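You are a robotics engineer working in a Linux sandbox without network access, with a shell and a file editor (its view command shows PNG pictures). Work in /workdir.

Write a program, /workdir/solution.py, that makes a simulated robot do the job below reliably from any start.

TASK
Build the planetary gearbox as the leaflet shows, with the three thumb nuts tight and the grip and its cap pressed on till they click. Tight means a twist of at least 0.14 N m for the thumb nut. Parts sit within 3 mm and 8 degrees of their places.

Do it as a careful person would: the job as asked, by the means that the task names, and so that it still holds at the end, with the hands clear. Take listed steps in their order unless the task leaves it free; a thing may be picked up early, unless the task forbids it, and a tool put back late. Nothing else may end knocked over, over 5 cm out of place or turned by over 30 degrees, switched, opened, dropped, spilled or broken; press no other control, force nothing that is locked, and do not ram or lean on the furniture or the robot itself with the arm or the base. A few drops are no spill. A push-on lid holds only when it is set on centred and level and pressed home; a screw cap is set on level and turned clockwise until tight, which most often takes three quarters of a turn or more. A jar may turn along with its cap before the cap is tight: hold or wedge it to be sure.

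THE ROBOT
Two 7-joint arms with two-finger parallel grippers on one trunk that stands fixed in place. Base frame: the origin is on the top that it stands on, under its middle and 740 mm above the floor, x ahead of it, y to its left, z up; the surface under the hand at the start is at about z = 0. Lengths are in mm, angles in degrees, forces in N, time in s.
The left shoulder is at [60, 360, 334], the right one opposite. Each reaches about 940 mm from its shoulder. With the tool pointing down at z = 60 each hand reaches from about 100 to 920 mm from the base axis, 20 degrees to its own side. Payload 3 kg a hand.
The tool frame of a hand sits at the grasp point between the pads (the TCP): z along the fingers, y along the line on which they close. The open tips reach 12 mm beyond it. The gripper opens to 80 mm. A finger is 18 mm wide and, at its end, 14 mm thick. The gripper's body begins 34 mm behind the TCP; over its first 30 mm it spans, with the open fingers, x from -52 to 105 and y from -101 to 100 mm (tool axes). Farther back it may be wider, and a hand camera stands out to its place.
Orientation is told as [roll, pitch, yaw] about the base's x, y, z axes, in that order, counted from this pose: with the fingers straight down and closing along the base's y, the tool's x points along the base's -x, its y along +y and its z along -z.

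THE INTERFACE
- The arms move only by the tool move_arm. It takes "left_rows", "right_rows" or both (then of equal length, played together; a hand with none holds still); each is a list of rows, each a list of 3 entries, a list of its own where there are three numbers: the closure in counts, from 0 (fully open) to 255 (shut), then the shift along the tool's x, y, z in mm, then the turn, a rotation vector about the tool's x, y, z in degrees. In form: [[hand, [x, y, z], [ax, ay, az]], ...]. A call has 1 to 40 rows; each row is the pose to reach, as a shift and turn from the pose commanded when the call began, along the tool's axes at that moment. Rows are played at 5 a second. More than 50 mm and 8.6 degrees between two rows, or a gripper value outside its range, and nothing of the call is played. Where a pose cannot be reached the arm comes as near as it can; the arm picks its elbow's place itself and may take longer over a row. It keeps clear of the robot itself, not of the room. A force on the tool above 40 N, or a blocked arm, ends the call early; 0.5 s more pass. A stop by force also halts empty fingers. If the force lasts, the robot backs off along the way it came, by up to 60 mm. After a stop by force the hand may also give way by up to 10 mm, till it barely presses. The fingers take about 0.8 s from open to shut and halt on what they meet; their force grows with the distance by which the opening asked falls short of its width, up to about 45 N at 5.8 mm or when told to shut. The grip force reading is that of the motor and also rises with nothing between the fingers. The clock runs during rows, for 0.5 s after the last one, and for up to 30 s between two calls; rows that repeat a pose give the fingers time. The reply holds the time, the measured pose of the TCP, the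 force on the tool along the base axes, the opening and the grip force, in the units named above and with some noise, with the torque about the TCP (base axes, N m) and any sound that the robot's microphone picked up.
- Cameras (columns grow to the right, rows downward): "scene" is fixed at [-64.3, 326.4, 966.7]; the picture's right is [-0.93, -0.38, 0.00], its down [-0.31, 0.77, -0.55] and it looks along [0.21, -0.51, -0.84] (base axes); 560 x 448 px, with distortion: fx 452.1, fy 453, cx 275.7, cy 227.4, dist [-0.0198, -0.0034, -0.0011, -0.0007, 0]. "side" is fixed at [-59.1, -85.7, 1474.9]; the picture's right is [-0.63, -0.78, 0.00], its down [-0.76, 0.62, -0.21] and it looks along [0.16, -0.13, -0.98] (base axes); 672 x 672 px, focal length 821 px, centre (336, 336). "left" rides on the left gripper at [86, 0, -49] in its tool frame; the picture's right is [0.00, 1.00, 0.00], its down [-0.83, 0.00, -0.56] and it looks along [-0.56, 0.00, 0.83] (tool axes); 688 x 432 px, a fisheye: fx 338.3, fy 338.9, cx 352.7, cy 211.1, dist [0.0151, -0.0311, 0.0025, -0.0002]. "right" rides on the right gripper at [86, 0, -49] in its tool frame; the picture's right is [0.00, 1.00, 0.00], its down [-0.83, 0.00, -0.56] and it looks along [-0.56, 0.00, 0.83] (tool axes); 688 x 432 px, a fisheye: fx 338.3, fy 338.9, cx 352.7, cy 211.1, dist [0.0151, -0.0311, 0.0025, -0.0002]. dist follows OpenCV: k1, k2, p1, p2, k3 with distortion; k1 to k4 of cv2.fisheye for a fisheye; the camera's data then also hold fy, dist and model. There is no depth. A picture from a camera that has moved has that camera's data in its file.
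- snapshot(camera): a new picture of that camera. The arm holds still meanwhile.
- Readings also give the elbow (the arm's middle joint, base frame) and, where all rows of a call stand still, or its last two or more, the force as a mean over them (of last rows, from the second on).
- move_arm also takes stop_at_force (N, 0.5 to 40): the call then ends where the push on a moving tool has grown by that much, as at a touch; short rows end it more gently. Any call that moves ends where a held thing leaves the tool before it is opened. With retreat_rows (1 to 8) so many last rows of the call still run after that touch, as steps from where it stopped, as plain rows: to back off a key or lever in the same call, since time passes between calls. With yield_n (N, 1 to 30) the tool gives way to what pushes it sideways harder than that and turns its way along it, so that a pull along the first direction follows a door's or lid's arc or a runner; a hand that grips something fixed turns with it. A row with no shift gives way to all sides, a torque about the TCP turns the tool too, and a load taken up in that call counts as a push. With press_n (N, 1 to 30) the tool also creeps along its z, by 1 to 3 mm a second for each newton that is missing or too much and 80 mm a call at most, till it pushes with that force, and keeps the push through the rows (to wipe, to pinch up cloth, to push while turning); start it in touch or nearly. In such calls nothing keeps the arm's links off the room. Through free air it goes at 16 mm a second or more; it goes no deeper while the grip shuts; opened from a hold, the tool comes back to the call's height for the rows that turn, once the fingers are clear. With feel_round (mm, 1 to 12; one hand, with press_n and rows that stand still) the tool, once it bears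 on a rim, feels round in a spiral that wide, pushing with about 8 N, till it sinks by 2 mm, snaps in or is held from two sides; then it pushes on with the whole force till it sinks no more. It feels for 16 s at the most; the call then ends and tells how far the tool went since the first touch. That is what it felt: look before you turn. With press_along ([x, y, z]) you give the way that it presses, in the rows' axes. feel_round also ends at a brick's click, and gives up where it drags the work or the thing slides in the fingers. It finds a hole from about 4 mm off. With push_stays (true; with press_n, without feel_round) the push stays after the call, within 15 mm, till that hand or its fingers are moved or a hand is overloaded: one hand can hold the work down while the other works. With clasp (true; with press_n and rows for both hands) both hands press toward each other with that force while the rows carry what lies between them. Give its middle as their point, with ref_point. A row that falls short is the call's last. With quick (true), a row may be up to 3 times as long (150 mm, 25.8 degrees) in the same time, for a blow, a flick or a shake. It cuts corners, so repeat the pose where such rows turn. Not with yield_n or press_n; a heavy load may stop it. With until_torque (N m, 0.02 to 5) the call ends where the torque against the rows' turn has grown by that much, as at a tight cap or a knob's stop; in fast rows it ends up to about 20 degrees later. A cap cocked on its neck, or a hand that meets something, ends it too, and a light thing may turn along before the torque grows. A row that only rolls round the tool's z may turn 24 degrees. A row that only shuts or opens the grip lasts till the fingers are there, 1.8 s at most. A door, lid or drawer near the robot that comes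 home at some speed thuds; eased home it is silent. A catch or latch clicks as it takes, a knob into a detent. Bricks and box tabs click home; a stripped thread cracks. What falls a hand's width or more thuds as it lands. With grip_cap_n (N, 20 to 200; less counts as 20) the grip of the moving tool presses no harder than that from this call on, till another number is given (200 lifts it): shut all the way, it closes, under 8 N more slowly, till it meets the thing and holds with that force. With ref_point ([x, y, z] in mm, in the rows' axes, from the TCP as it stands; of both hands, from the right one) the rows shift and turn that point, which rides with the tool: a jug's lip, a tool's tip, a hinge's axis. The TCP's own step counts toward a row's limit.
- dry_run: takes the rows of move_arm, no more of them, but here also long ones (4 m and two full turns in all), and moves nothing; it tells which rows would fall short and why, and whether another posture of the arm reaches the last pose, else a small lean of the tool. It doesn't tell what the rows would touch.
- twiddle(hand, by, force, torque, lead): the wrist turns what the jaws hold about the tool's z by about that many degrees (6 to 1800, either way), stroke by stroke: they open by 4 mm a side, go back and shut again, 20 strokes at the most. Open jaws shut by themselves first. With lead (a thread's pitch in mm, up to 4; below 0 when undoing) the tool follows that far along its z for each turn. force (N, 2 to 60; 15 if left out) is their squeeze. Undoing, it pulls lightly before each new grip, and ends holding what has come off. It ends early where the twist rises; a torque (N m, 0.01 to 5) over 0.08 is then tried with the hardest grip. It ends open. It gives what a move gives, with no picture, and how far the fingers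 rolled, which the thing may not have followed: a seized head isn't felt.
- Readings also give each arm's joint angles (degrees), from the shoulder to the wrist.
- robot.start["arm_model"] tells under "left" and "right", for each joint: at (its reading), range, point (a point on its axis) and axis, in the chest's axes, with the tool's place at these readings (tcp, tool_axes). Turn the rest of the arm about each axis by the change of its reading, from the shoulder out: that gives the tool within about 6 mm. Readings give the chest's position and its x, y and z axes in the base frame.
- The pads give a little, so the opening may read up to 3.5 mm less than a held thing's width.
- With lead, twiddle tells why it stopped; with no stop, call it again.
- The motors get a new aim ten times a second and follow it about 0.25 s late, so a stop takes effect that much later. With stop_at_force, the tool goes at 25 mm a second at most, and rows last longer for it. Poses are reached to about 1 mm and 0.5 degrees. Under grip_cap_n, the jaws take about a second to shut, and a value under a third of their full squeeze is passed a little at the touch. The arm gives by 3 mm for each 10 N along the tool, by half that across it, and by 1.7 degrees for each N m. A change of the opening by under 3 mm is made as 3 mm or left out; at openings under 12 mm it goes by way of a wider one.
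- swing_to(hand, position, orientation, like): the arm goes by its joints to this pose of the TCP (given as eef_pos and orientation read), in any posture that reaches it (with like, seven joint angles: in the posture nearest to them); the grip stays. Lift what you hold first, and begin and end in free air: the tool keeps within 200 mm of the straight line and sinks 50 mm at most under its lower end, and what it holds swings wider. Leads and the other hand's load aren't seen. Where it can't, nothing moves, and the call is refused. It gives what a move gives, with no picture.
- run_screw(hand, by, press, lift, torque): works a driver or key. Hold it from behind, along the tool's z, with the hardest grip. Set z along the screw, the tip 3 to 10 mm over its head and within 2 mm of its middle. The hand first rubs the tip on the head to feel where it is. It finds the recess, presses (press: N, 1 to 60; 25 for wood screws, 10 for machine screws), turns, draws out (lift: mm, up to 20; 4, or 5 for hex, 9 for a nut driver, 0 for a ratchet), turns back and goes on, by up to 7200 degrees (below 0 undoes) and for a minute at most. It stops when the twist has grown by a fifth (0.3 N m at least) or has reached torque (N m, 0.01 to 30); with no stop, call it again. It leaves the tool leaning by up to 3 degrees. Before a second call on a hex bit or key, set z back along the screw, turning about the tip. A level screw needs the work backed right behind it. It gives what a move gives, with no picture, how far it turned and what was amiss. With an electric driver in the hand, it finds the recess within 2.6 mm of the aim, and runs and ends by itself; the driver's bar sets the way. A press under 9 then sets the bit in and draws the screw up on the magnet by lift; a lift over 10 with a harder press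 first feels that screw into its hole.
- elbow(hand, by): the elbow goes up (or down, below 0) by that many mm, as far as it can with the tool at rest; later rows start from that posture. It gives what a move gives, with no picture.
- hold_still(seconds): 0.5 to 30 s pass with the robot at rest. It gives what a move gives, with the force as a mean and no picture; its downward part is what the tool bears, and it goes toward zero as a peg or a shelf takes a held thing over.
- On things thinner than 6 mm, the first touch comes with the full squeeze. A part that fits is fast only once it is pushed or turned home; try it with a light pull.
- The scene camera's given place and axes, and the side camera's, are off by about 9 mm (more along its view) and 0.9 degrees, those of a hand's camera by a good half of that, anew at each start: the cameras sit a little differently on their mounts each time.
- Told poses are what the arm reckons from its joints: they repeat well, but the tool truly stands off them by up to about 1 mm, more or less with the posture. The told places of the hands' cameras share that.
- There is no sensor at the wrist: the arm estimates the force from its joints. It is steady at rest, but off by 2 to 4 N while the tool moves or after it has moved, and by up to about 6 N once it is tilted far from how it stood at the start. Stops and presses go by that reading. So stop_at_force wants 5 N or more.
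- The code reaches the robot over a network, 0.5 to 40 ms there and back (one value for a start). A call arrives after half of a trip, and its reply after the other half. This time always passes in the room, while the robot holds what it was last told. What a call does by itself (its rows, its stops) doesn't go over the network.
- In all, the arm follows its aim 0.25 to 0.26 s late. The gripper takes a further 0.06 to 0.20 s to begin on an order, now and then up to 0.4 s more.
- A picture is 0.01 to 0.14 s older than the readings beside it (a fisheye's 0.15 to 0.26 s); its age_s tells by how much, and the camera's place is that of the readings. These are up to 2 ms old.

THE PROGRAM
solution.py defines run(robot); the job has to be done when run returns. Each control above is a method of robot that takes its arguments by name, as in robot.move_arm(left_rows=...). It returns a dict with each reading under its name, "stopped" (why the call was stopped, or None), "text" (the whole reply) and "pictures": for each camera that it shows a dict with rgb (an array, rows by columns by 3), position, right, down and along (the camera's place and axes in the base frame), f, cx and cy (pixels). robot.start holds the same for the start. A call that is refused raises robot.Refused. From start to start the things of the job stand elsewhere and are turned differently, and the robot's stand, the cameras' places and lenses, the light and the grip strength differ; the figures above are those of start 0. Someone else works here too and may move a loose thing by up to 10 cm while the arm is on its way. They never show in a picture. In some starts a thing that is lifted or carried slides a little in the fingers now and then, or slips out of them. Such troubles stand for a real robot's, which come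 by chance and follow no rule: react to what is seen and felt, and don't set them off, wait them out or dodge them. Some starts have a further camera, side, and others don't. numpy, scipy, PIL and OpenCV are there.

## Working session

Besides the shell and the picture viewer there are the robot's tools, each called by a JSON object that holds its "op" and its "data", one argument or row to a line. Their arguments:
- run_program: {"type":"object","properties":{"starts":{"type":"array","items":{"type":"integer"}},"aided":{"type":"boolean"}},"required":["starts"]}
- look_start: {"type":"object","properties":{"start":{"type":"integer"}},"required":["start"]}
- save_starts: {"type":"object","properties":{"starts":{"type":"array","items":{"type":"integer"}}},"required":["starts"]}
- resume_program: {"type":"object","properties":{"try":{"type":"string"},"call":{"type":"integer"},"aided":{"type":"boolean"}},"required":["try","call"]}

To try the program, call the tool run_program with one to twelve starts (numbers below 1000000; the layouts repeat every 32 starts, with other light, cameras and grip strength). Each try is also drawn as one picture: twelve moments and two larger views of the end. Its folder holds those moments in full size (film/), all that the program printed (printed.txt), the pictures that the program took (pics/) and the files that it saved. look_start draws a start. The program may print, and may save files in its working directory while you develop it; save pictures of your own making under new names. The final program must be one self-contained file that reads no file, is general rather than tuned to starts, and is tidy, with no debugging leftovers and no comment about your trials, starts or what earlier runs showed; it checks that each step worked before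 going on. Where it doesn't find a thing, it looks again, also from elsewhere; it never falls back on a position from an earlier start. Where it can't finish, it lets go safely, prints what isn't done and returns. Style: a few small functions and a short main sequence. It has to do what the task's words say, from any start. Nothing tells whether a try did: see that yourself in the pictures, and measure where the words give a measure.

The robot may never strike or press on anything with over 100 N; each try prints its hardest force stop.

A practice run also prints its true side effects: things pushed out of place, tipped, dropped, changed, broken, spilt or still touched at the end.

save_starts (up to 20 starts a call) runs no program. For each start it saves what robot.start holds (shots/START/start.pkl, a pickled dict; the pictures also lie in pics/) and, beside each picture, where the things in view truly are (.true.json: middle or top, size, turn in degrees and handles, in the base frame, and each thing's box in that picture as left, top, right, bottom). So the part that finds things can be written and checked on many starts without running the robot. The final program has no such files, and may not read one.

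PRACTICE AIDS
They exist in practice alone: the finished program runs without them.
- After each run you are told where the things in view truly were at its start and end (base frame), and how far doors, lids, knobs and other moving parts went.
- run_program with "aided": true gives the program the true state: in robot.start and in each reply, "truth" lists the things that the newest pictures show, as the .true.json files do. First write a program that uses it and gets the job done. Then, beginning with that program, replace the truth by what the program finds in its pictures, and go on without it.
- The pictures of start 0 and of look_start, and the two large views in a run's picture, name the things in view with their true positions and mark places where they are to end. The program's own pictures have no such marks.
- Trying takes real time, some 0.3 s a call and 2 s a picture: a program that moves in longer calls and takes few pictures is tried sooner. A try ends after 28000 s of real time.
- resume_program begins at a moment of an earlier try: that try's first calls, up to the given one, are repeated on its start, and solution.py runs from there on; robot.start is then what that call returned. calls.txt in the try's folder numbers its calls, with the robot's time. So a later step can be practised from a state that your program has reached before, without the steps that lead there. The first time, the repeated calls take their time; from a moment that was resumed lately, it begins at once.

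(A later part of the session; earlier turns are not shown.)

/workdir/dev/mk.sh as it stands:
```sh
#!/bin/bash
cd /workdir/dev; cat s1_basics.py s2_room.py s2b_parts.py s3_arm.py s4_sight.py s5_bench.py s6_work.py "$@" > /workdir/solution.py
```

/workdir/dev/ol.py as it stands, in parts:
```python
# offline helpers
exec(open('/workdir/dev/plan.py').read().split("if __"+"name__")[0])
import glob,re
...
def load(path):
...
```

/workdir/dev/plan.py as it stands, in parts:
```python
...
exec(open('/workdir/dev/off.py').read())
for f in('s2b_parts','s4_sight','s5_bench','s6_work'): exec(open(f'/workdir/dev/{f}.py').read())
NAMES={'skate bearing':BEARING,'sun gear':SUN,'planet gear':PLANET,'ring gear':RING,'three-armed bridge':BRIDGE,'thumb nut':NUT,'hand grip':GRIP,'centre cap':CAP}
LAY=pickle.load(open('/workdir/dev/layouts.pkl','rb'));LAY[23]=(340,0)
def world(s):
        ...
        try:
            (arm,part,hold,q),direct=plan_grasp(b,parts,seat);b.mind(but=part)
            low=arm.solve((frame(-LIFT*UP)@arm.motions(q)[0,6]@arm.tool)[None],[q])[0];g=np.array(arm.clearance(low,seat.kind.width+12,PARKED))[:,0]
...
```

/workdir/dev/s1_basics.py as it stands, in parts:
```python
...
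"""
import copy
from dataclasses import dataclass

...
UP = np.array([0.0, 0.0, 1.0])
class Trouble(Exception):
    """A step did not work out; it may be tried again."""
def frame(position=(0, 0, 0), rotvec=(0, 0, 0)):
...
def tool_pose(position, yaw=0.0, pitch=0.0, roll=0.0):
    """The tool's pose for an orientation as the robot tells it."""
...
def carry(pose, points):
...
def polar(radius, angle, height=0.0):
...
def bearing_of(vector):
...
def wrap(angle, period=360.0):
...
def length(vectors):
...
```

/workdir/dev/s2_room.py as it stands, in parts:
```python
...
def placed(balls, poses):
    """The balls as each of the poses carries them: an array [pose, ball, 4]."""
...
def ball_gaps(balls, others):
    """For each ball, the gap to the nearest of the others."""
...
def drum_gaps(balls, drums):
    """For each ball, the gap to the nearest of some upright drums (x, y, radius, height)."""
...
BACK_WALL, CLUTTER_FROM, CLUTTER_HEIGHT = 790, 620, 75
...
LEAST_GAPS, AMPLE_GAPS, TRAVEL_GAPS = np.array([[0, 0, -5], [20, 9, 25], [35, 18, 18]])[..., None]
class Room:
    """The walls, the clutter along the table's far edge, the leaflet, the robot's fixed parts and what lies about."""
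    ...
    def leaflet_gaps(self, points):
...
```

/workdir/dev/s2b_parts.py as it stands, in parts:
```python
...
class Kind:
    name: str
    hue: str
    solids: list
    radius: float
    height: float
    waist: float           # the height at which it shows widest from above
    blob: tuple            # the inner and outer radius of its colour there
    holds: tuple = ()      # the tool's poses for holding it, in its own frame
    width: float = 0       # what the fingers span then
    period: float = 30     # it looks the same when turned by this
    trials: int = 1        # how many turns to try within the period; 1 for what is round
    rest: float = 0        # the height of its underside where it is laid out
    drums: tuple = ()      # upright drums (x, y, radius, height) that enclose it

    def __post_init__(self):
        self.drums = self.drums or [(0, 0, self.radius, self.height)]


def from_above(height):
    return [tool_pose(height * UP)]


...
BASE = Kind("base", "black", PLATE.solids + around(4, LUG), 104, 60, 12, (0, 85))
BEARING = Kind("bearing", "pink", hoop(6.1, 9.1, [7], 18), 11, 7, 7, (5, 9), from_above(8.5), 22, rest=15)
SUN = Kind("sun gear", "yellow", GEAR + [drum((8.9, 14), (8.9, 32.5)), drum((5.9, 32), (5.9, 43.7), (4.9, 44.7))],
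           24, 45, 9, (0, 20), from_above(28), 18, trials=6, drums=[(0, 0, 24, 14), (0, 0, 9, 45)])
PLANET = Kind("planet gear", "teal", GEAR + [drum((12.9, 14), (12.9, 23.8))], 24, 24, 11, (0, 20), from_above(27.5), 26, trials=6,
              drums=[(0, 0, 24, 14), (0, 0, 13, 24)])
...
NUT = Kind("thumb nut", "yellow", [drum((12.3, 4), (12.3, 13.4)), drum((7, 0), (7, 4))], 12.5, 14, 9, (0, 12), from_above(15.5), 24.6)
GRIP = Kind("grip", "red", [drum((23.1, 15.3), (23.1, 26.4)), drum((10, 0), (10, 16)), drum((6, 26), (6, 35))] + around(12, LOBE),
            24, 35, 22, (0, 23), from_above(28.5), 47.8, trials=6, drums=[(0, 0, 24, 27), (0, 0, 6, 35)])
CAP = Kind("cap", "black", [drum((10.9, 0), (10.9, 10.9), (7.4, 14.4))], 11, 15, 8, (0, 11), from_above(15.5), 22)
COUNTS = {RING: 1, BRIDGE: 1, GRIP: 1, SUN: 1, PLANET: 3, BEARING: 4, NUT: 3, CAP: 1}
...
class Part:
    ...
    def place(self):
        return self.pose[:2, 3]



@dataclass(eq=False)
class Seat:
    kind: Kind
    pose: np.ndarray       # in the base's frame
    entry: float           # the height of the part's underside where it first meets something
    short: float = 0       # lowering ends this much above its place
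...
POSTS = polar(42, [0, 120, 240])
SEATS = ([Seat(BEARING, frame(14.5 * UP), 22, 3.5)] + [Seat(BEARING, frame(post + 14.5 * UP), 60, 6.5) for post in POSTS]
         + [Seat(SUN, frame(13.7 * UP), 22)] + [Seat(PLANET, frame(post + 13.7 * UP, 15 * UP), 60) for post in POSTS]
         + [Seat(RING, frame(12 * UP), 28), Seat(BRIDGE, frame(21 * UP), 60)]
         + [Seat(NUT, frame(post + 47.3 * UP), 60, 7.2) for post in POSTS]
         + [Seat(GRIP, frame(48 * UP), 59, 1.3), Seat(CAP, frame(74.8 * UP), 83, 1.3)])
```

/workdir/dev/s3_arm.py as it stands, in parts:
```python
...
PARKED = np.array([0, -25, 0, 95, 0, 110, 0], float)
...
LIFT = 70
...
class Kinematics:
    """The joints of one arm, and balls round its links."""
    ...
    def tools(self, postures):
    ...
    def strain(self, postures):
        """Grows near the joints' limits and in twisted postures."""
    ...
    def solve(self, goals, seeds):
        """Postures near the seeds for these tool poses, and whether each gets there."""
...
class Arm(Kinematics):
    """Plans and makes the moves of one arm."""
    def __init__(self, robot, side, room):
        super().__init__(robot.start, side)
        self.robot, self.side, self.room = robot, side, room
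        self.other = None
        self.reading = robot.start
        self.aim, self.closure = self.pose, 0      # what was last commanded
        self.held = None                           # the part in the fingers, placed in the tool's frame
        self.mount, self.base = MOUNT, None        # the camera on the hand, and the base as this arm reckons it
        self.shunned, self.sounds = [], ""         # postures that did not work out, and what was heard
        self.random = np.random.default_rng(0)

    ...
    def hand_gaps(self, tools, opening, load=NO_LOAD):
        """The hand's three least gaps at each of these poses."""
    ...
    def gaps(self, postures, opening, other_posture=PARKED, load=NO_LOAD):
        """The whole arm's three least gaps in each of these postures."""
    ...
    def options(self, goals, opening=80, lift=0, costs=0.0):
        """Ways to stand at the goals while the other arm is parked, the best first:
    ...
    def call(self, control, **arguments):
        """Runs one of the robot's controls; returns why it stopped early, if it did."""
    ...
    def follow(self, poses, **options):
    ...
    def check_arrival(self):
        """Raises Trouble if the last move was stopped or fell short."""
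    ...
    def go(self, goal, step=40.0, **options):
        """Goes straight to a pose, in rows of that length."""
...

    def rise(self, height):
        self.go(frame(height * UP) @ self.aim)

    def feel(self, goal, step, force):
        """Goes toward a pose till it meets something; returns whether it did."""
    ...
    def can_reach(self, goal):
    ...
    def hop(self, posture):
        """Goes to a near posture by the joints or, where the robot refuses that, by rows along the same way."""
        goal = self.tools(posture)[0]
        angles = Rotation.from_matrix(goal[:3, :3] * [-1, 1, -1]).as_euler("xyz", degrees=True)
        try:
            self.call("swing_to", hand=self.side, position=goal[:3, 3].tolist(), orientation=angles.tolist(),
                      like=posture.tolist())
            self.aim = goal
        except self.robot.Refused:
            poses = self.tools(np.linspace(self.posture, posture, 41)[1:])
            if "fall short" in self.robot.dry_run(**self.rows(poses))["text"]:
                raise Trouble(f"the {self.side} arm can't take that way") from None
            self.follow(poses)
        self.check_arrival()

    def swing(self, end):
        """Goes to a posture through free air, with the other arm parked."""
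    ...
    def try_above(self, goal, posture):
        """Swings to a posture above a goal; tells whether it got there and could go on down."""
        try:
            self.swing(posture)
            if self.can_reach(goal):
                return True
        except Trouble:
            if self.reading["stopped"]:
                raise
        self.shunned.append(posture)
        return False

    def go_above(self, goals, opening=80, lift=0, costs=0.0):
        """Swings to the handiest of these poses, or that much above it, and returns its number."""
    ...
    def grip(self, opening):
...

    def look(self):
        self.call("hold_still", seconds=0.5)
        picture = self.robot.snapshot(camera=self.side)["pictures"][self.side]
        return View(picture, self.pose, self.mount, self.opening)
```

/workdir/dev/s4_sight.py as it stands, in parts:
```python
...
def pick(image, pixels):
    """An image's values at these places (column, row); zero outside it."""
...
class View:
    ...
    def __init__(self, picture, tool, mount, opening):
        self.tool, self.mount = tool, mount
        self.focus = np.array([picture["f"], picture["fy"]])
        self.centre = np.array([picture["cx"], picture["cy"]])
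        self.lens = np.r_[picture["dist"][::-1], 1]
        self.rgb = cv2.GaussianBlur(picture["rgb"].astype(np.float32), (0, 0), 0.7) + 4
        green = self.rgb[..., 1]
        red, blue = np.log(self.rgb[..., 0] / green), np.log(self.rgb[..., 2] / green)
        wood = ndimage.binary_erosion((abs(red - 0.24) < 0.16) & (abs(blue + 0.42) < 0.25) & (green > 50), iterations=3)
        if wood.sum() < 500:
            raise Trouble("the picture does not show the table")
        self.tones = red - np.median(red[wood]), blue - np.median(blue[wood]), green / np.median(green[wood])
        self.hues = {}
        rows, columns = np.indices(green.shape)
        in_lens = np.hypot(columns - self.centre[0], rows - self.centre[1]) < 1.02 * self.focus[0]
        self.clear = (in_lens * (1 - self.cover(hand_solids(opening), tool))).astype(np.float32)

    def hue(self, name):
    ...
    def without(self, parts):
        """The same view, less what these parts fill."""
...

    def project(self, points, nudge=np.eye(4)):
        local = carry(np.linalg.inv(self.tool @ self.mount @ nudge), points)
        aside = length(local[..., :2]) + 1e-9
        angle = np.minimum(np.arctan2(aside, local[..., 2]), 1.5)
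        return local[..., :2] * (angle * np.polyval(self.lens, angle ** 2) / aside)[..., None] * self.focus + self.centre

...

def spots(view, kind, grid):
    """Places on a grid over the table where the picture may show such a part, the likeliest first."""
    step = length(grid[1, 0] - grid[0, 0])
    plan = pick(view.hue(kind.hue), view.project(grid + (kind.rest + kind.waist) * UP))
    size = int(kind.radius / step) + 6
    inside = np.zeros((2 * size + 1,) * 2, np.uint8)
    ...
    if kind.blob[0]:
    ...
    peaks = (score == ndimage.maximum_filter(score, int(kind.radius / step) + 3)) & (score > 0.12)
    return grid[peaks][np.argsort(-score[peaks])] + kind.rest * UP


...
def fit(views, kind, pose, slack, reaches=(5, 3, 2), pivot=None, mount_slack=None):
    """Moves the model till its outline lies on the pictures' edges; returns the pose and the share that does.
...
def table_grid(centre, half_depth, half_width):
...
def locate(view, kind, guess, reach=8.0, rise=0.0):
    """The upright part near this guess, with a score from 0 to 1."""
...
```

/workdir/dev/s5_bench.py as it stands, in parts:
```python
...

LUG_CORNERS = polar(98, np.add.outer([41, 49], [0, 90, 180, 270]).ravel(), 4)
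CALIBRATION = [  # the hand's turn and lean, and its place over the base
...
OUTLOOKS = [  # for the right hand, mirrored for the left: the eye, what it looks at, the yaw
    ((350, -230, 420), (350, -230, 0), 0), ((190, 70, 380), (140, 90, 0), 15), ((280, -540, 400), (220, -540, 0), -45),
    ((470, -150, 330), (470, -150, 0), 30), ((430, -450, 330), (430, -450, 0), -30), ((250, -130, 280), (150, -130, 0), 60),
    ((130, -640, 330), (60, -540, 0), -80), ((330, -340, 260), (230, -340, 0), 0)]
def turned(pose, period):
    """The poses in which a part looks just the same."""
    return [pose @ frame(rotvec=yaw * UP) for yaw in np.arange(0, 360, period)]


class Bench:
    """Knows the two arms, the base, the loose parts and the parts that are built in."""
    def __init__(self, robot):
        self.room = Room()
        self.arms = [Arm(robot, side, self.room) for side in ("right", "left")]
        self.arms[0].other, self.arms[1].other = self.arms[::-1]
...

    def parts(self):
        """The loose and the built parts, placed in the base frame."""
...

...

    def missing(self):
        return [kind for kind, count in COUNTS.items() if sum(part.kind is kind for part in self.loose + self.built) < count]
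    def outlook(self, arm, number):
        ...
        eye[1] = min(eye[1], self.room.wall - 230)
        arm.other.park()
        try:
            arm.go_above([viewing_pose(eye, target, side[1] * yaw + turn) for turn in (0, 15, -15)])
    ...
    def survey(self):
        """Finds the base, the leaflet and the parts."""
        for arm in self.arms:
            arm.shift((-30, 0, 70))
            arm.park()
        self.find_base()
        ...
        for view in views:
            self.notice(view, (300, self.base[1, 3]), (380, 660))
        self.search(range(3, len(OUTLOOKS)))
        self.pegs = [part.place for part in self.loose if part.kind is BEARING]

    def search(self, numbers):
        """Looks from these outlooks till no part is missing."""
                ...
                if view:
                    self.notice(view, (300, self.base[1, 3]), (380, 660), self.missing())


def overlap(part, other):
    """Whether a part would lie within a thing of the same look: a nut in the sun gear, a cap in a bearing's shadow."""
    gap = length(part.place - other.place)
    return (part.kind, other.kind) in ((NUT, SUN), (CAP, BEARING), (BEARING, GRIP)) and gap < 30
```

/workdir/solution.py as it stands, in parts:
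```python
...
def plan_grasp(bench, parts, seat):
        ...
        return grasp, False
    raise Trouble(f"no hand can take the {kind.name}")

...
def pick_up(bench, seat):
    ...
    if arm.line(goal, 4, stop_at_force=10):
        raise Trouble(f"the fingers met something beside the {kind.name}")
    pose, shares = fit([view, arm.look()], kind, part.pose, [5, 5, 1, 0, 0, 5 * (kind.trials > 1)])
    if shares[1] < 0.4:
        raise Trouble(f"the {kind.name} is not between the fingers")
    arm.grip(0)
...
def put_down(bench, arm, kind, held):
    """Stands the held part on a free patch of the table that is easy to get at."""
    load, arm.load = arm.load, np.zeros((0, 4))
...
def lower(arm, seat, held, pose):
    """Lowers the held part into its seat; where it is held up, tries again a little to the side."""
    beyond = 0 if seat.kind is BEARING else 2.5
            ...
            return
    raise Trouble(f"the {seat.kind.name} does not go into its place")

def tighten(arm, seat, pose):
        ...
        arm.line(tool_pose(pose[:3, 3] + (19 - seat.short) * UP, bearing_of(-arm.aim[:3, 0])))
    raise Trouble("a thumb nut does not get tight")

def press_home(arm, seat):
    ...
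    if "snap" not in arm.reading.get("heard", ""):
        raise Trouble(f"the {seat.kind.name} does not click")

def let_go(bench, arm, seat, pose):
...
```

```bash
cd /workdir/dev; python3 - <<'E'
s=open('s2b_parts.py').read()
s=s.replace('''    period: float = 30     # it looks the same when turned by this
    trials: int = 1        # how many turns to try within the period; 1 for what is round
    rest: float = 0        # the height of its underside where it is laid out
    drums: tuple = ()      # upright drums (x, y, radius, height) that enclose it

    def __post_init__(self):
        self.drums = self.drums or [(0, 0, self.radius, self.height)]


def from_above(height):
    return [tool_pose(height * UP)]
''','''    period: float = 15     # it looks the same when turned by this
    trials: int = 1        # how many turns to try within the period; 1 for what is round
    rests: tuple = (0,)    # the heights at which its underside may lie
    drums: tuple = ()      # upright drums (x, y, radius, height) that enclose it

    def __post_init__(self):
        self.drums = self.drums or [(0, 0, self.radius, self.height)]

    def fills(self, opening):
        return self.width - 4.5 < opening < self.width + 2


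def from_above(*heights):
    return [tool_pose(height * UP) for height in heights]
''')
s=s.replace('from_above(8.5), 22, rest=15)','from_above(8.5, 14), 22, rests=(15, 0))')
s=s.replace('from_above(28), 18, trials=6','from_above(28), 18, period=30, trials=6').replace('from_above(27.5), 26, trials=6','from_above(27.5), 26, period=30, trials=6').replace('47.8, trials=6','47.8, period=30, trials=6')
s=s.replace('''        return self.pose[:2, 3]



''','''        return self.pose[:2, 3]

    def balls(self):
        balls = [(x, y, z, radius) for x, y, radius, height in self.kind.drums
                 for z in (0.6 * radius, max(height - radius, 0.6 * radius))]
        return placed(np.array(balls), self.pose[None])[0]


''')
open('s2b_parts.py','w').write(s)
s=open('s4_sight.py').read()
s=s.replace('''        wood = ndimage.binary_erosion((abs(red - 0.24) < 0.16) & (abs(blue + 0.42) < 0.25) & (green > 50), iterations=3)
''','''        self.wood = (abs(red - 0.24) < 0.16) & (abs(blue + 0.42) < 0.25)
        wood = ndimage.binary_erosion(self.wood & (green > 50), iterations=3)
''')
s=s.replace('''def spots(view, kind, grid):
    """Places on a grid over the table where the picture may show such a part, the likeliest first."""
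    step = length(grid[1, 0] - grid[0, 0])
    plan = pick(view.hue(kind.hue), view.project(grid + (kind.rest + kind.waist) * UP))''','''def spots(view, kind, grid):
    """Places on a level grid where the picture may show such a part, the likeliest first."""
    step = length(grid[1, 0] - grid[0, 0])
    plan = pick(view.hue(kind.hue), view.project(grid + kind.waist * UP))''').replace("[np.argsort(-score[peaks])] + kind.rest * UP","[np.argsort(-score[peaks])]")
s=s.replace('''    def project(self, points''','''    def wood_round(self, place, radius):
        """Whether bare table shows round a place."""
        return pick(self.wood.astype(np.float32), self.project(place + polar(radius, np.arange(0, 360, 15)))).mean() > 0.5

    def project(self, points''')
open('s4_sight.py','w').write(s)
s=open('s5_bench.py').read()
s=s.replace('''        self.room = Room()
        self.arms = [Arm(robot, side, self.room) for side in ("right", "left")]''','''        self.room = Room([Kinematics(robot.start, side).shoulder for side in ("right", "left")])
        self.arms = [Arm(robot, side, self.room) for side in ("right", "left")]''')
a=s.index('    def parts(self)');b=s.index('    def missing(self)')
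s=s[:a]+'''    def built_parts(self):
        return [Part(seat.kind, self.base @ seat.pose) for seat in self.built]

    def parts(self):
        return self.loose + self.built_parts()

    # ---- obstacles

    def mind(self, but=None, building=False):
        """Tells the room what stands on the table, but for one part; when building, the base's plate doesn't count."""
        drums = [(*place, 26, 6) for place in self.pegs] + [(*place, 4, 22) for place in self.pegs]
        for part in (part for part in self.parts() if part is not but):
            drums += [(*carry(part.pose, (x, y, 0))[:2], radius, part.pose[2, 3] + height)
                      for x, y, radius, height in part.kind.drums]
        drums += [(*post[:2], 4, 60) for post in carry(self.base, POSTS)]
        if not building:
            drums += [(*self.base[:2, 3], 86, 15)] + [(*lug[:2], 13, 7) for lug in carry(self.base, LUGS)]
        self.room.drums = np.array(drums)

    def lies_free(self, place):
        """Whether a part could lie here: on the table, off the base, the leaflet and the robot."""
        return (-70 < place[0] < CLUTTER_FROM + 20 and abs(place[1] - self.base[1, 3]) < 650
                and length(place - self.base[:2, 3]) > 88 and self.room.leaflet_gaps(np.r_[place, 0]) > 0
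                and drum_gaps(np.r_[place, 0, 0], self.room.feet) > 0)

    # ---- looking

    def candidates(self, view, kind, grid):
        """The loose parts of a kind that a picture shows; a bearing lies on its holder or on the bare table."""
        for rest in kind.rests:
            places = [place for place in spots(view, kind, grid + rest * UP) if self.lies_free(place[:2])
                      and (len(kind.rests) == 1 or view.wood_round(place + 3 * UP, 16) == (rest == 0))]
            for place in places[:COUNTS[kind] + 4]:
                part = locate(view, kind, frame(place))
                part.distance = length(view.tool[:3, 3] - place)
                if part.score > 0.62 and part.distance < 650:
                    yield part

    def notice(self, view, centre=None, reach=150, kinds=COUNTS):
        """Notes the loose parts that a picture shows round a place, or anywhere, and returns them."""
        grid = table_grid((300, self.base[1, 3]), 380, 660) if centre is None else table_grid(centre, reach, reach)
        view, noticed = view.without(self.built_parts()), []
        for kind in kinds:
            noticed += [part for part in self.candidates(view, kind, grid)
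                        if not any(overlap(part, other) for other in noticed + self.loose)]
        for part in noticed:
            same = [other for other in self.loose if other.kind is part.kind and length(other.place - part.place) < 18]
            if all(part.distance < other.distance + 60 or part.distance < 200 for other in same):
                self.loose = [other for other in self.loose if other not in same] + [part]
            if part.pose[2, 3] > 10 and all(length(peg - part.place) > 18 for peg in self.pegs):
                self.pegs.append(part.place)
        self.mind()
        return [part for part in noticed if part in self.loose]

'''+s[b:]
s=s.replace('''LUG_CORNERS =''','''LUGS = polar(94, [45, 135, 225, 315])
LUG_CORNERS =''')
s=s.replace("        arm.other.park()\n","")
s=s.replace('''            arm.shift((-30, 0, 70))
            arm.park()''','''            arm.go(frame((-30, 0, 70)) @ arm.aim)
            arm.swing(PARKED)''')
s=s.replace("self.notice(view, (300, self.base[1, 3]), (380, 660))","self.notice(view)").replace("self.notice(view, (300, self.base[1, 3]), (380, 660), self.missing())","self.notice(view, kinds=self.missing())")
s=s.replace("        self.pegs = [part.place for part in self.loose if part.kind is BEARING]\n","")
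open('s5_bench.py','w').write(s)
E
cat > s6_work.py <<'E'


# ---------------------------------------------------------------- picking up and putting down

LEANS = (-25, -15, 0, 15, 30, 42, 49, 54)
WIDE_OPEN = 80


@dataclass(eq=False)
class Grasp:
    cost: float
    arm: Arm
    part: Part
    hold: np.ndarray       # the tool's pose in the part's frame
    opening: float
    posture: np.ndarray    # above the part
    suits: bool            # whether the part can go straight into its seat when held like this


def leaning(hold, lean):
    """The hold tipped about the line between the pads, with the fingertips as low as they were."""
    angle = np.radians(abs(lean))
    return frame((6 * np.cos(angle) + 9 * np.sin(angle) - 6) * UP) @ hold @ frame(6 * UP, (0, lean, 0)) @ frame(-6 * UP)


def grasps(bench, parts, choices, opening, suits):
    """For each part and each arm, the handiest of that arm's choices (hold, cost)."""
    found = []
    for part in parts:
        bench.mind(but=part)
        for arm in (arm for arm in bench.arms if choices[arm]):
            holds, costs = zip(*[(turn @ hold, cost + hold[2, 3] / 2) for hold, cost in choices[arm]
                                 for turn in turned(np.eye(4), part.kind.period)])
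            found += [Grasp(cost + 0.5 * arm.is_parked, arm, part, holds[number], opening, posture, suits)
                      for cost, number, posture in arm.options(part.pose @ np.array(holds), opening, LIFT, costs)[:1]]
    return found


def plan_grasp(bench, parts, seat):
    """The best grasp: one that suits the seat, else a leaning one, for a small part even with one finger reaching in."""
    kind = seat.kind
    bench.mind(building=True)
    choices = {arm: [(hold, cost) for hold in kind.holds for cost, _, _ in
                     arm.options(turned(arm.base @ seat.release, kind.period) @ hold, kind.width + 8, seat.lift)[:1]]
               for arm in bench.arms}
    least = min([cost + hold[2, 3] / 2 for arm in bench.arms for hold, cost in choices[arm]], default=0)
    found = grasps(bench, parts, choices, kind.width + 12, True)
    if all(grasp.cost > least + 7 for grasp in found):
        holds = [leaning(hold, lean) for hold in kind.holds for lean in LEANS]
        extra = least + 6 - kind.holds[0][2, 3] / 2
        found += grasps(bench, parts, {arm: [(hold, extra) for hold in holds] for arm in bench.arms}, kind.width + 12, False)
        if kind in (NUT, CAP):
            aside = (WIDE_OPEN - kind.width) / 2 - 4
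            holds = [(hold @ frame((0, y, 0)), extra + 1.5) for hold in holds for y in (-aside, aside)]
            found += grasps(bench, parts, {arm: holds for arm in bench.arms}, WIDE_OPEN, False)
    if not found:
        raise Trouble(f"no hand can take the {kind.name}")
    return min(found, key=lambda grasp: grasp.cost)


def approach(bench, seat):
    """Brings a hand over a loose part for this seat; returns the grasp, set right by a picture from there, and that."""
    kind = seat.kind
    for _ in range(16):
        grasp = plan_grasp(bench, bench.find(kind), seat)
        arm, planned = grasp.arm, grasp.part
        bench.mind()
        arm.grip(grasp.opening)
        if not arm.try_above(planned.pose @ grasp.hold, grasp.posture):
            continue
        view = arm.look()
        bench.loose.remove(planned)
        for part in bench.notice(view, planned.place):
            if part.kind is kind and length(part.place - planned.place) < 6:
                part.pose = min(turned(part.pose, kind.period), key=lambda pose: length(pose[:3, 0] - planned.pose[:3, 0]))
                grasp.part, goal = part, part.pose @ grasp.hold
                bench.mind(but=part)
                if (arm.hand_gaps(goal[None], grasp.opening) > LEAST_GAPS).all() and arm.can_reach(goal):
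                    return grasp, view
                arm.shunned.append(grasp.posture)
    raise Trouble(f"no hand gets at the {kind.name}")


def pick_up(bench, seat):
    """Takes a part for this seat and lifts it; returns the grasp."""
    grasp, view = approach(bench, seat)
    arm, kind, goal = grasp.arm, seat.kind, grasp.part.pose @ grasp.hold
    turning = 5 * (kind.trials > 1)
    arm.go(frame((kind.height + 18 - grasp.hold[2, 3]) * UP) @ goal)
    if arm.feel(goal, 4, 10):
        arm.shunned.append(grasp.posture)
        raise Trouble(f"the fingers met something beside the {kind.name}")
    pose, shares = fit([view, arm.look()], kind, grasp.part.pose, [5, 5, 1, 0, 0, turning])
    if shares[1] < 0.4:
        raise Trouble(f"the {kind.name} is not between the fingers")
    held = np.linalg.inv(arm.pose) @ pose
    if grasp.opening == WIDE_OPEN:
        held[1, 3] = 0
    arm.grip(0)
    if not kind.fills(arm.opening):
        arm.grip(grasp.opening)
        arm.shunned.append(grasp.posture)
        raise Trouble(f"the fingers did not close on the {kind.name}")
    view = arm.look()
    pose, _ = fit([view], kind, view.tool @ held, [1, 1, 0, 0, 0, turning])
    arm.held = Part(kind, np.linalg.inv(view.tool) @ pose)
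    bench.loose.remove(grasp.part)
    arm.retreat()
    return grasp


def see_hold(bench, arm):
    """Takes a picture and notes how far the held part has slid and turned in the fingers; returns the rest of the view."""
    kind, view = arm.held.kind, arm.look()
    plain = view.without([part for part in bench.parts() if part.kind.hue == kind.hue])
    pose, _ = fit([plain], kind, view.tool @ arm.held.pose, [0, 0, 5, 0, 0, 0], (20, 10, 4))
    pose, _ = fit([plain], kind, pose, [0, 0, 5, 0, 0, 3 * (kind.trials > 1)], (3, 2))
    arm.held.pose = np.linalg.inv(view.tool) @ pose
    return view.without([Part(kind, pose)])


def room_at(bench, places, kind):
    """How much room a part would have at these places, counting the wide berth that a hand needs round the robot."""
    balls = np.c_[places, np.full(len(places), kind.radius)]
    robot = np.array([(0, 0, 0, 130)] + [(*arm.shoulder[:2], 0, 210) for arm in bench.arms])
    return np.minimum.reduce([drum_gaps(balls, bench.room.drums * [1, 1, 1, 9]), ball_gaps(balls, robot),
                              bench.room.leaflet_gaps(places) - kind.radius - 40, 630 - abs(places[:, 1] - bench.base[1, 3])])


def put_down(bench, arm):
    """Stands the held part on a free patch of the table that is easy to get at."""
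    kind = arm.held.kind
    bench.mind()
    places = table_grid((330, 0), 200, 500)[::12, ::12].reshape(-1, 3)
    costs = length(places - arm.pose[:3, 3]) / 150 - np.minimum(room_at(bench, places, kind), 60) / 8
    poses, costs = zip(*[(pose, costs[k]) for k in np.argsort(costs)[:15] for pose in turned(frame(places[k]), 30)])
    pose = poses[arm.go_above(np.array(poses) @ np.linalg.inv(arm.held.pose), kind.width + 12, LIFT, costs)]
    bench.notice(see_hold(bench, arm), pose[:2, 3], 100)
    if room_at(bench, pose[None, :3, 3], kind) < 10:
        raise Trouble(f"there is no room to put the {kind.name} down here")
    goal = pose @ np.linalg.inv(arm.held.pose)
    if not arm.feel(frame(8 * UP) @ goal, 5, 10):
        arm.feel(frame(-3 * UP) @ goal, 1, 6)
    if arm.pose[2, 3] > goal[2, 3] + 8:
        raise Trouble(f"the {kind.name} meets something above the table")
    arm.let_go(kind.width + 12)
    bench.loose.append(Part(kind, pose))
    bench.mind()


def free_hands(bench):
    """Lifts the hands out of what they were at, and stands on the table what they still hold."""
    for arm in bench.arms:
        arm.retreat()
        if arm.held and not arm.held.kind.fills(arm.opening):
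            arm.held = None
        if arm.held:
            put_down(bench, arm)


# ---------------------------------------------------------------- building in

NUDGES = [(0, 0, 0)] + [(*polar(radius, angle)[:2], (-1) ** k) for radius in (1.5, 3)
                        for k, angle in enumerate((0, 180, 60, 240, 120, 300))]
ATTEMPTS = 10
THREAD_LEAD, TIGHT = 1.25, 0.22
PUSHES = [(1, 30), (1, 40), (3, 40), (5, 40)]  # the length of the rows, and the force at which they end


def base_shift(bench, arm, view):
    """How far the base lies off the place where this arm reckons it, as seen from here."""
    base, shares = fit([view.without(bench.parts())], BASE, arm.base, [2, 2, 0, 0, 0, 0])
    shift = base[:3, 3] - arm.base[:3, 3]
    return frame(shift * (shares[0] > 0.55 and length(shift) < 2))


def lower(arm, seat, pose):
    """Lowers the held part into its seat; where it is held up, tries again a little to the side."""
    beyond = 0 if seat.kind is BEARING else 2.5
    hold = np.linalg.inv(arm.held.pose)
    arm.go(frame((seat.entry + 6 - pose[2, 3]) * UP) @ pose @ hold)
    for x, y, turn in NUDGES:
        goal = pose @ frame((x, y, 0), np.degrees(1.5 * turn / seat.kind.radius) * UP) @ hold
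        if x or y:
            arm.feel(frame(3 * UP) @ arm.aim, 3, 30)
            arm.feel(frame((arm.aim[2, 3] - goal[2, 3]) * UP) @ goal, 3, 30)
        if arm.aim[2, 3] < goal[2, 3] + 4 or not arm.feel(frame(3 * UP) @ goal, 3, 12):
            arm.feel(frame(-beyond * UP) @ goal, 1, 8)
        if arm.pose[2, 3] < goal[2, 3] + 2.5:
            return
    raise Trouble(f"the {seat.kind.name} does not go into its place")


def insert(bench, arm, seat):
    """Carries the held part over its seat, takes aim, lowers it and lets go."""
    kind = seat.kind
    bench.mind(building=True)
    poses = turned(arm.base @ seat.release, kind.period)
    pose = poses[arm.go_above(poses @ np.linalg.inv(arm.held.pose), kind.width + 8, seat.lift)]
    lower(arm, seat, base_shift(bench, arm, see_hold(bench, arm)) @ pose)
    arm.let_go(kind.width + 8)


def look_at_seat(bench, arm, seat):
    """Looks at a seat from up to three sides; returns its pose if the part sits in it, else None."""
    kind, pose = seat.kind, arm.base @ seat.pose
    bench.mind()
    yaws = np.arange(0, 360, 30)
    goals = [tool_pose([*pose[:2, 3], max(pose[2, 3] + kind.height, 60) + 45], yaw) for yaw in yaws]
    costs = np.maximum(-polar(1, yaws) @ seat.pose[:3, 3], 0) / 10 * (kind is NUT)  # keeps the sun gear from behind a nut
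    expected = frame(seat.short * (kind is not BEARING) * UP) @ pose
    for _ in range(3):
        number = arm.go_above(goals, arm.opening, 0, costs)
        view = arm.look()
        plain = view.without([part for part in bench.parts() if part.kind.hue == kind.hue])
        seen, shares = fit([plain], kind, expected, [0.5, 0.5, 5, 0, 0, 5 * (kind.trials > 1)], (8, 4, 2))
        if shares[0] > 0.45 and length(seen[:3, 3] - expected[:3, 3]) < 4:
            return base_shift(bench, arm, view.without([Part(kind, seen)])) @ pose
        costs = costs + 20 * (abs(wrap(yaws - yaws[number])) < 70)
    return None


def place(bench, seat):
    """Brings a part into this seat; returns the arm that then stands over it, and the seat's pose."""
    bringer = None
    for _ in range(ATTEMPTS):
        try:
            free_hands(bench)
            pose = look_at_seat(bench, bringer, seat) if bringer else None
            if pose is not None:
                return bringer, pose
            grasp = pick_up(bench, seat)
            bringer = grasp.arm if grasp.suits else None
            if bringer:
                insert(bench, bringer, seat)
        except Trouble as trouble:
            print(f"Trying again, since {trouble}.")
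    raise Trouble(f"the {seat.kind.name} could not be brought to its place")


def tighten(arm, seat, pose):
    """Spins a nut down its post and twists it tight."""
    arm.grip(NUT.width + 8)
    for height in (seat.short + 15.5, 19, 17, 17, 17):
        goal = tool_pose(pose[:3, 3] + height * UP, bearing_of(-arm.aim[:3, 0]))
        if arm.feel(goal, 5, 12):
            raise Trouble("the fingers met something beside a thumb nut")
        arm.call("twiddle", hand=arm.side, by=1800, lead=THREAD_LEAD, torque=TIGHT)
        arm.aim, arm.closure = arm.pose, int(255 * (1 - arm.opening / 80))
        if arm.reading["stopped"]:
            return
    raise Trouble("a thumb nut does not get tight")


def press_home(arm, seat, pose):
    """Presses on the part with the shut fingertips, harder each time, till it clicks."""
    top = tool_pose(pose[:3, 3] + (seat.kind.height + 12) * UP, bearing_of(-arm.aim[:3, 0]))
    arm.grip(0)
    for step, force in PUSHES:
        arm.go(frame(6 * UP) @ top)
        arm.feel(frame(-18 * UP) @ top, step, force)
        if "snap" in arm.sounds:
            return
    raise Trouble(f"the {seat.kind.name} does not click")


def build(bench, seat):
    for arm in bench.arms:
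        arm.shunned, arm.sounds = [], ""
    arm, pose = place(bench, seat)
    if seat.kind is NUT:
        tighten(arm, seat, pose)
    elif seat.kind in (GRIP, CAP):
        press_home(arm, seat, pose)
    arm.retreat()
    bench.built.append(seat)


def withdraw(bench):
    """Lets go safely and takes the hands out of the way."""
    for step in (free_hands, free_hands, Bench.park, Bench.park):
        with contextlib.suppress(Trouble):
            step(bench)


def run(robot):
    bench = Bench(robot)
    try:
        bench.survey()
        for seat in SEATS:
            build(bench, seat)
        print("The gearbox is built.")
    except Trouble as trouble:
        print(f"Stopped, since {trouble}. Not done:", ", ".join(seat.kind.name for seat in SEATS[len(bench.built):]))
    withdraw(bench)
E
python3 - <<'E'
import re
s=open('/workdir/dev/s1_basics.py').read()
s=s.replace('import copy\n','import contextlib\nimport copy\n');open('/workdir/dev/s1_basics.py','w').write(s)
s=open('/workdir/dev/s3_arm.py').read()
s=s.replace('''        self.held = None    ''','''        self.hover = self.pose[2, 3]               # the height at which the last swing ended
        self.held = None    ''')
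s=s.replace('''    def rise(self, height):
        self.go(frame(height * UP) @ self.aim)
''','''    def retreat(self):
        """Goes straight up to the height from which it came down."""
        if self.aim[2, 3] < self.hover - 3:
            self.go(frame((self.hover - self.aim[2, 3]) * UP) @ self.aim, 25)
''')
s=s.replace('''            self.follow(poses)
        self.check_arrival()''','''            self.follow(poses)
        self.hover = self.pose[2, 3]
        self.check_arrival()''')
s=s.replace('''    def look(self):''','''    def let_go(self, opening):
        self.held = None
        self.grip(opening)
        self.retreat()

    def look(self):''')
open('/workdir/dev/s3_arm.py','w').write(s)
s=open('/workdir/dev/s5_bench.py').read()
s=s.replace('''    return [pose @ frame(rotvec=yaw * UP) for yaw in np.arange(0, 360, period)]''','''    return np.array([pose @ frame(rotvec=yaw * UP) for yaw in np.arange(0, 360, period)])''')
s=s.replace('''

def overlap(''','''
    def find(self, kind):
        """The loose parts of a kind; looks round if none is known."""
        if all(part.kind is not kind for part in self.loose):
            self.search(range(len(OUTLOOKS)))
        parts = [part for part in self.loose if part.kind is kind]
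        if not parts:
            raise Trouble(f"no {kind.name} is to be seen")
        return parts

    def park(self):
        for arm in self.arms:
            if not arm.is_parked:
                arm.swing(PARKED)


def overlap(''')
open('/workdir/dev/s5_bench.py','w').write(s)
E
cat > off.py <<'E'
import glob,json,pickle,time,sys
exec(''.join(open('/workdir/dev/'+f).read() for f in('s1_basics.py','s2_room.py','s2b_parts.py','s3_arm.py','s4_sight.py','s5_bench.py','s6_work.py')))
class Rb:pass
def truth(s):
    allt={}
    for f in sorted(glob.glob(f'/workdir/shots/{s%32}/pics/*.true.json')):
        for x in json.load(open(f))['things']: allt[(x['name'],tuple(x['centre']))]=x
    return list(allt.values())
np.set_printoptions(suppress=True,precision=1,linewidth=200)
E
python3 - <<'E'
s=open('/workdir/dev/plan.py').read()
s=s.replace("for f in('s2b_parts','s4_sight','s5_bench','s6_work'): exec(open(f'/workdir/dev/{f}.py').read())\n","sys.path.insert(0,'/workdir/dev')\n").replace('k.rest)','k.rests[0])').replace("LAY[23]=(340,0)","LAY[23]=(340,0)")
a=s.index("            (arm,part");b=s.index("        except Trouble")
s=s[:a]+'''            G=plan_grasp(b,parts,seat);arm,part,q=G.arm,G.part,G.posture;b.mind(but=part)
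            low=arm.solve((part.pose@G.hold)[None],[q])[0];g=arm.gaps(low,G.opening)[:,0]
            c=arm.strain(low)[0];T=arm.tools(q)[0]
            out.append(f'{arm.side[0]}{c:.0f}'+('F' if abs(q[4])>90 else '')+('' if G.suits else f'(L{np.degrees(np.arcsin(T[2,0])):.0f}'+('W)' if G.opening==80 else ')'))+(f'<{seat.kind.name[:4]} {part.place[0]:.0f},{part.place[1]:.0f} gaps {g[0]:.0f},{g[1]:.0f},{g[2]:.0f}>' if g[0]<6 or g[1]<3 or g[2]<8 else ''))
'''+s[b:]
open('/workdir/dev/plan.py','w').write(s)
E
export OMP_NUM_THREADS=1 OPENBLAS_NUM_THREADS=1; (python3 plan.py $(seq 0 2 31) > plan1.txt 2>&1 &  python3 plan.py $(seq 1 2 31) > plan2.txt 2>&1; wait); sort -n plan1.txt plan2.txt
```

```text
0 r0(L54) r0(L30) r0(L54) r0(L49) r0 r0 l0 r0(L54) l0 l0 l0 l1 r0(L0) r0 l0 54s
1 l0 l0 l0 l0 l0 r0 l0 l1 r0 r0 l0 l0 l0 r0 l0 17s
2 l0 l0 l0 l0 l0 l0 r0 l0 r0 r1 l0 r0 l0(L49) r0 r0 27s
3 l0 l0 l0 l0 r0 r0 l0 r0 r0 l0 l0 l0 l0(L54) r0 l0 19s
4 r0 r1 r1 r1<bear 118,46 gaps 319,2,49> r0 l0 r0 l0 l0 r1 l0(L49) l0(L49) l1(L54) r0 r0 33s
5 l0 l0 r0 l0 l0(L54) r0 l1 r0(L54) r0 l0 r0 r1 l0(L49) r0 l0 24s
6 l0 l0 l0 l0<bear 212,-315 gaps 174,11,1> r0(L54) l0 l0 l0 r1 r0 l0 l0 l0(L54) l1 l0 18s
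7 l0 l0 l0 l0 r0 r0 r0 r0 r0 l0 l0 l0 l1(L54W) l0 l0 18s
8 l0 l0 r0 l0 l0 l0 r0 r0 r0 l0 l0<thum 550,374 gaps 2,10,223> l0<thum 512,321 gaps 2,10,219> l0(L49) l0 r0 31s
9 l0 l0 l0 l0(L-15) r0 r0 l0 r0 r0 l1 l0 r0 r1<thum 63,151 gaps 360,10,6> l0 l0 19s
10 l0 l0 l0 l0 r0 r0 r0 l1 r0 r0 l0 r0 l0 l0 r0(L-0W) 20s
11 l0 l0 l0 l0 r0 l0 r0 l0 r0 r0 l0 r1 r1(L30) r0 l0 22s
12 l0 l0 l0 r1 r0 l0 l0 r0(L54) r0 r0 l0 r0 l0(L49) r0 r0 22s
13 l0 l0 l0 l0 l0 r0 l0 r0(L54) r0 l0 l0 r1<thum 97,62 gaps 329,1,34> l0(L54) r0 l0 22s
14 l0 l0 l0 l0 r1 r0 l0 r0(L54) l0 r0 r0 r0 l0(L54) l0 r0 18s
15 l0 l0 l0 l0 r1<sun  69,141 gaps 304,28,7> l0 r0 l0(L-15) r0 l0 l0 l0(L49) l0(L54) l1 r0(L54) 27s
16 l1 l0 l1 r0(L54) r0 r0 l0 r0(L0) l0 l0 l0 r0 r0(L0) r0(L54) [cap [ 172. -368.]] 30s
17 r0 r0 r0 l0 r0 l0 l0 l2 r0 l0 l0 r0 l1 r0(L54) r0 19s
18 l0 l0 l0 l0 r0 r0 l0 l1 r0 r0 r0 r0 r0 l0 l0 18s
19 l1 l0<bear 161,-223 gaps 285,11,-1> r0(L54) l0<bear 182,-252 gaps 269,5,4> r1 l0 l0 l0 r0 l0 r0 l0(L-15W) l0(L54) l0 r0(L15) 33s
20 l0 l0 r0 l0 r0 l0 r0 r0(L54) r0 r0 l0 l0(L15) l0(L49) r0 l0 38s
21 l0 l0 r0 l0 r0 l0 l0 r0(L54) r0 l0 l0<thum 548,321 gaps 2,11,223> l0(L49) l0(L54W) r0 l0 25s
22 l0 l0 l0 l0 r0 r0 l0 r0 r0 l0 l0 r0 r1 r0(L54) l0 19s
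23 l0 l0 l0 l0 l0 r0 r0 l0 r0 r0 l0 r0 r0 r0 l0 18s
24 l0 l0 l0 l0<bear 175,-248 gaps 282,11,1> l0 r0 l0 r0 r0 l0 l0 r0 l0 r0 l0 17s
25 l0 l0 l0 l0 r0 r0 l0 r0 r0 l0 l0 l0 l0(L54) r0 l0 19s
26 l0 l0 l0 l0 l0 l0 l0 l0(L54)<plan 86,-13 gaps 252,1,48> r0 l0 l0 r1 l0(L49) l1<grip 70,-81 gaps 361,1,27> r0 24s
27 l0 l0 l0 l0 r0 l0 l0 l0 r0 l0 l0 r0 r0 r0 l0 18s
28 r0 l0 l0 l0 r0 l0 l0 l1 r0 r0 r0 r0 l0<thum 441,-10 gaps 58,1,222> l0 r0 18s
29 l0 l0 l0 l0 l0 r0 l0(L54) r0(L54) r0 r0 l0 r0 l0 l0 r0 18s
30 l0 l0 l0 l0 l1 r0 l0 r1 r0 l0 r0 r1 l0(L54) r0 l0 17s
31 l0 l0 l0 l0<bear 215,-325 gaps 197,11,1> l0 l0 l0 r0(L54) r0 l0(L54) r0 l0 l0(L54) r0 r1(L54W)<cap 18,-256 gaps 358,6,2> 16s
```

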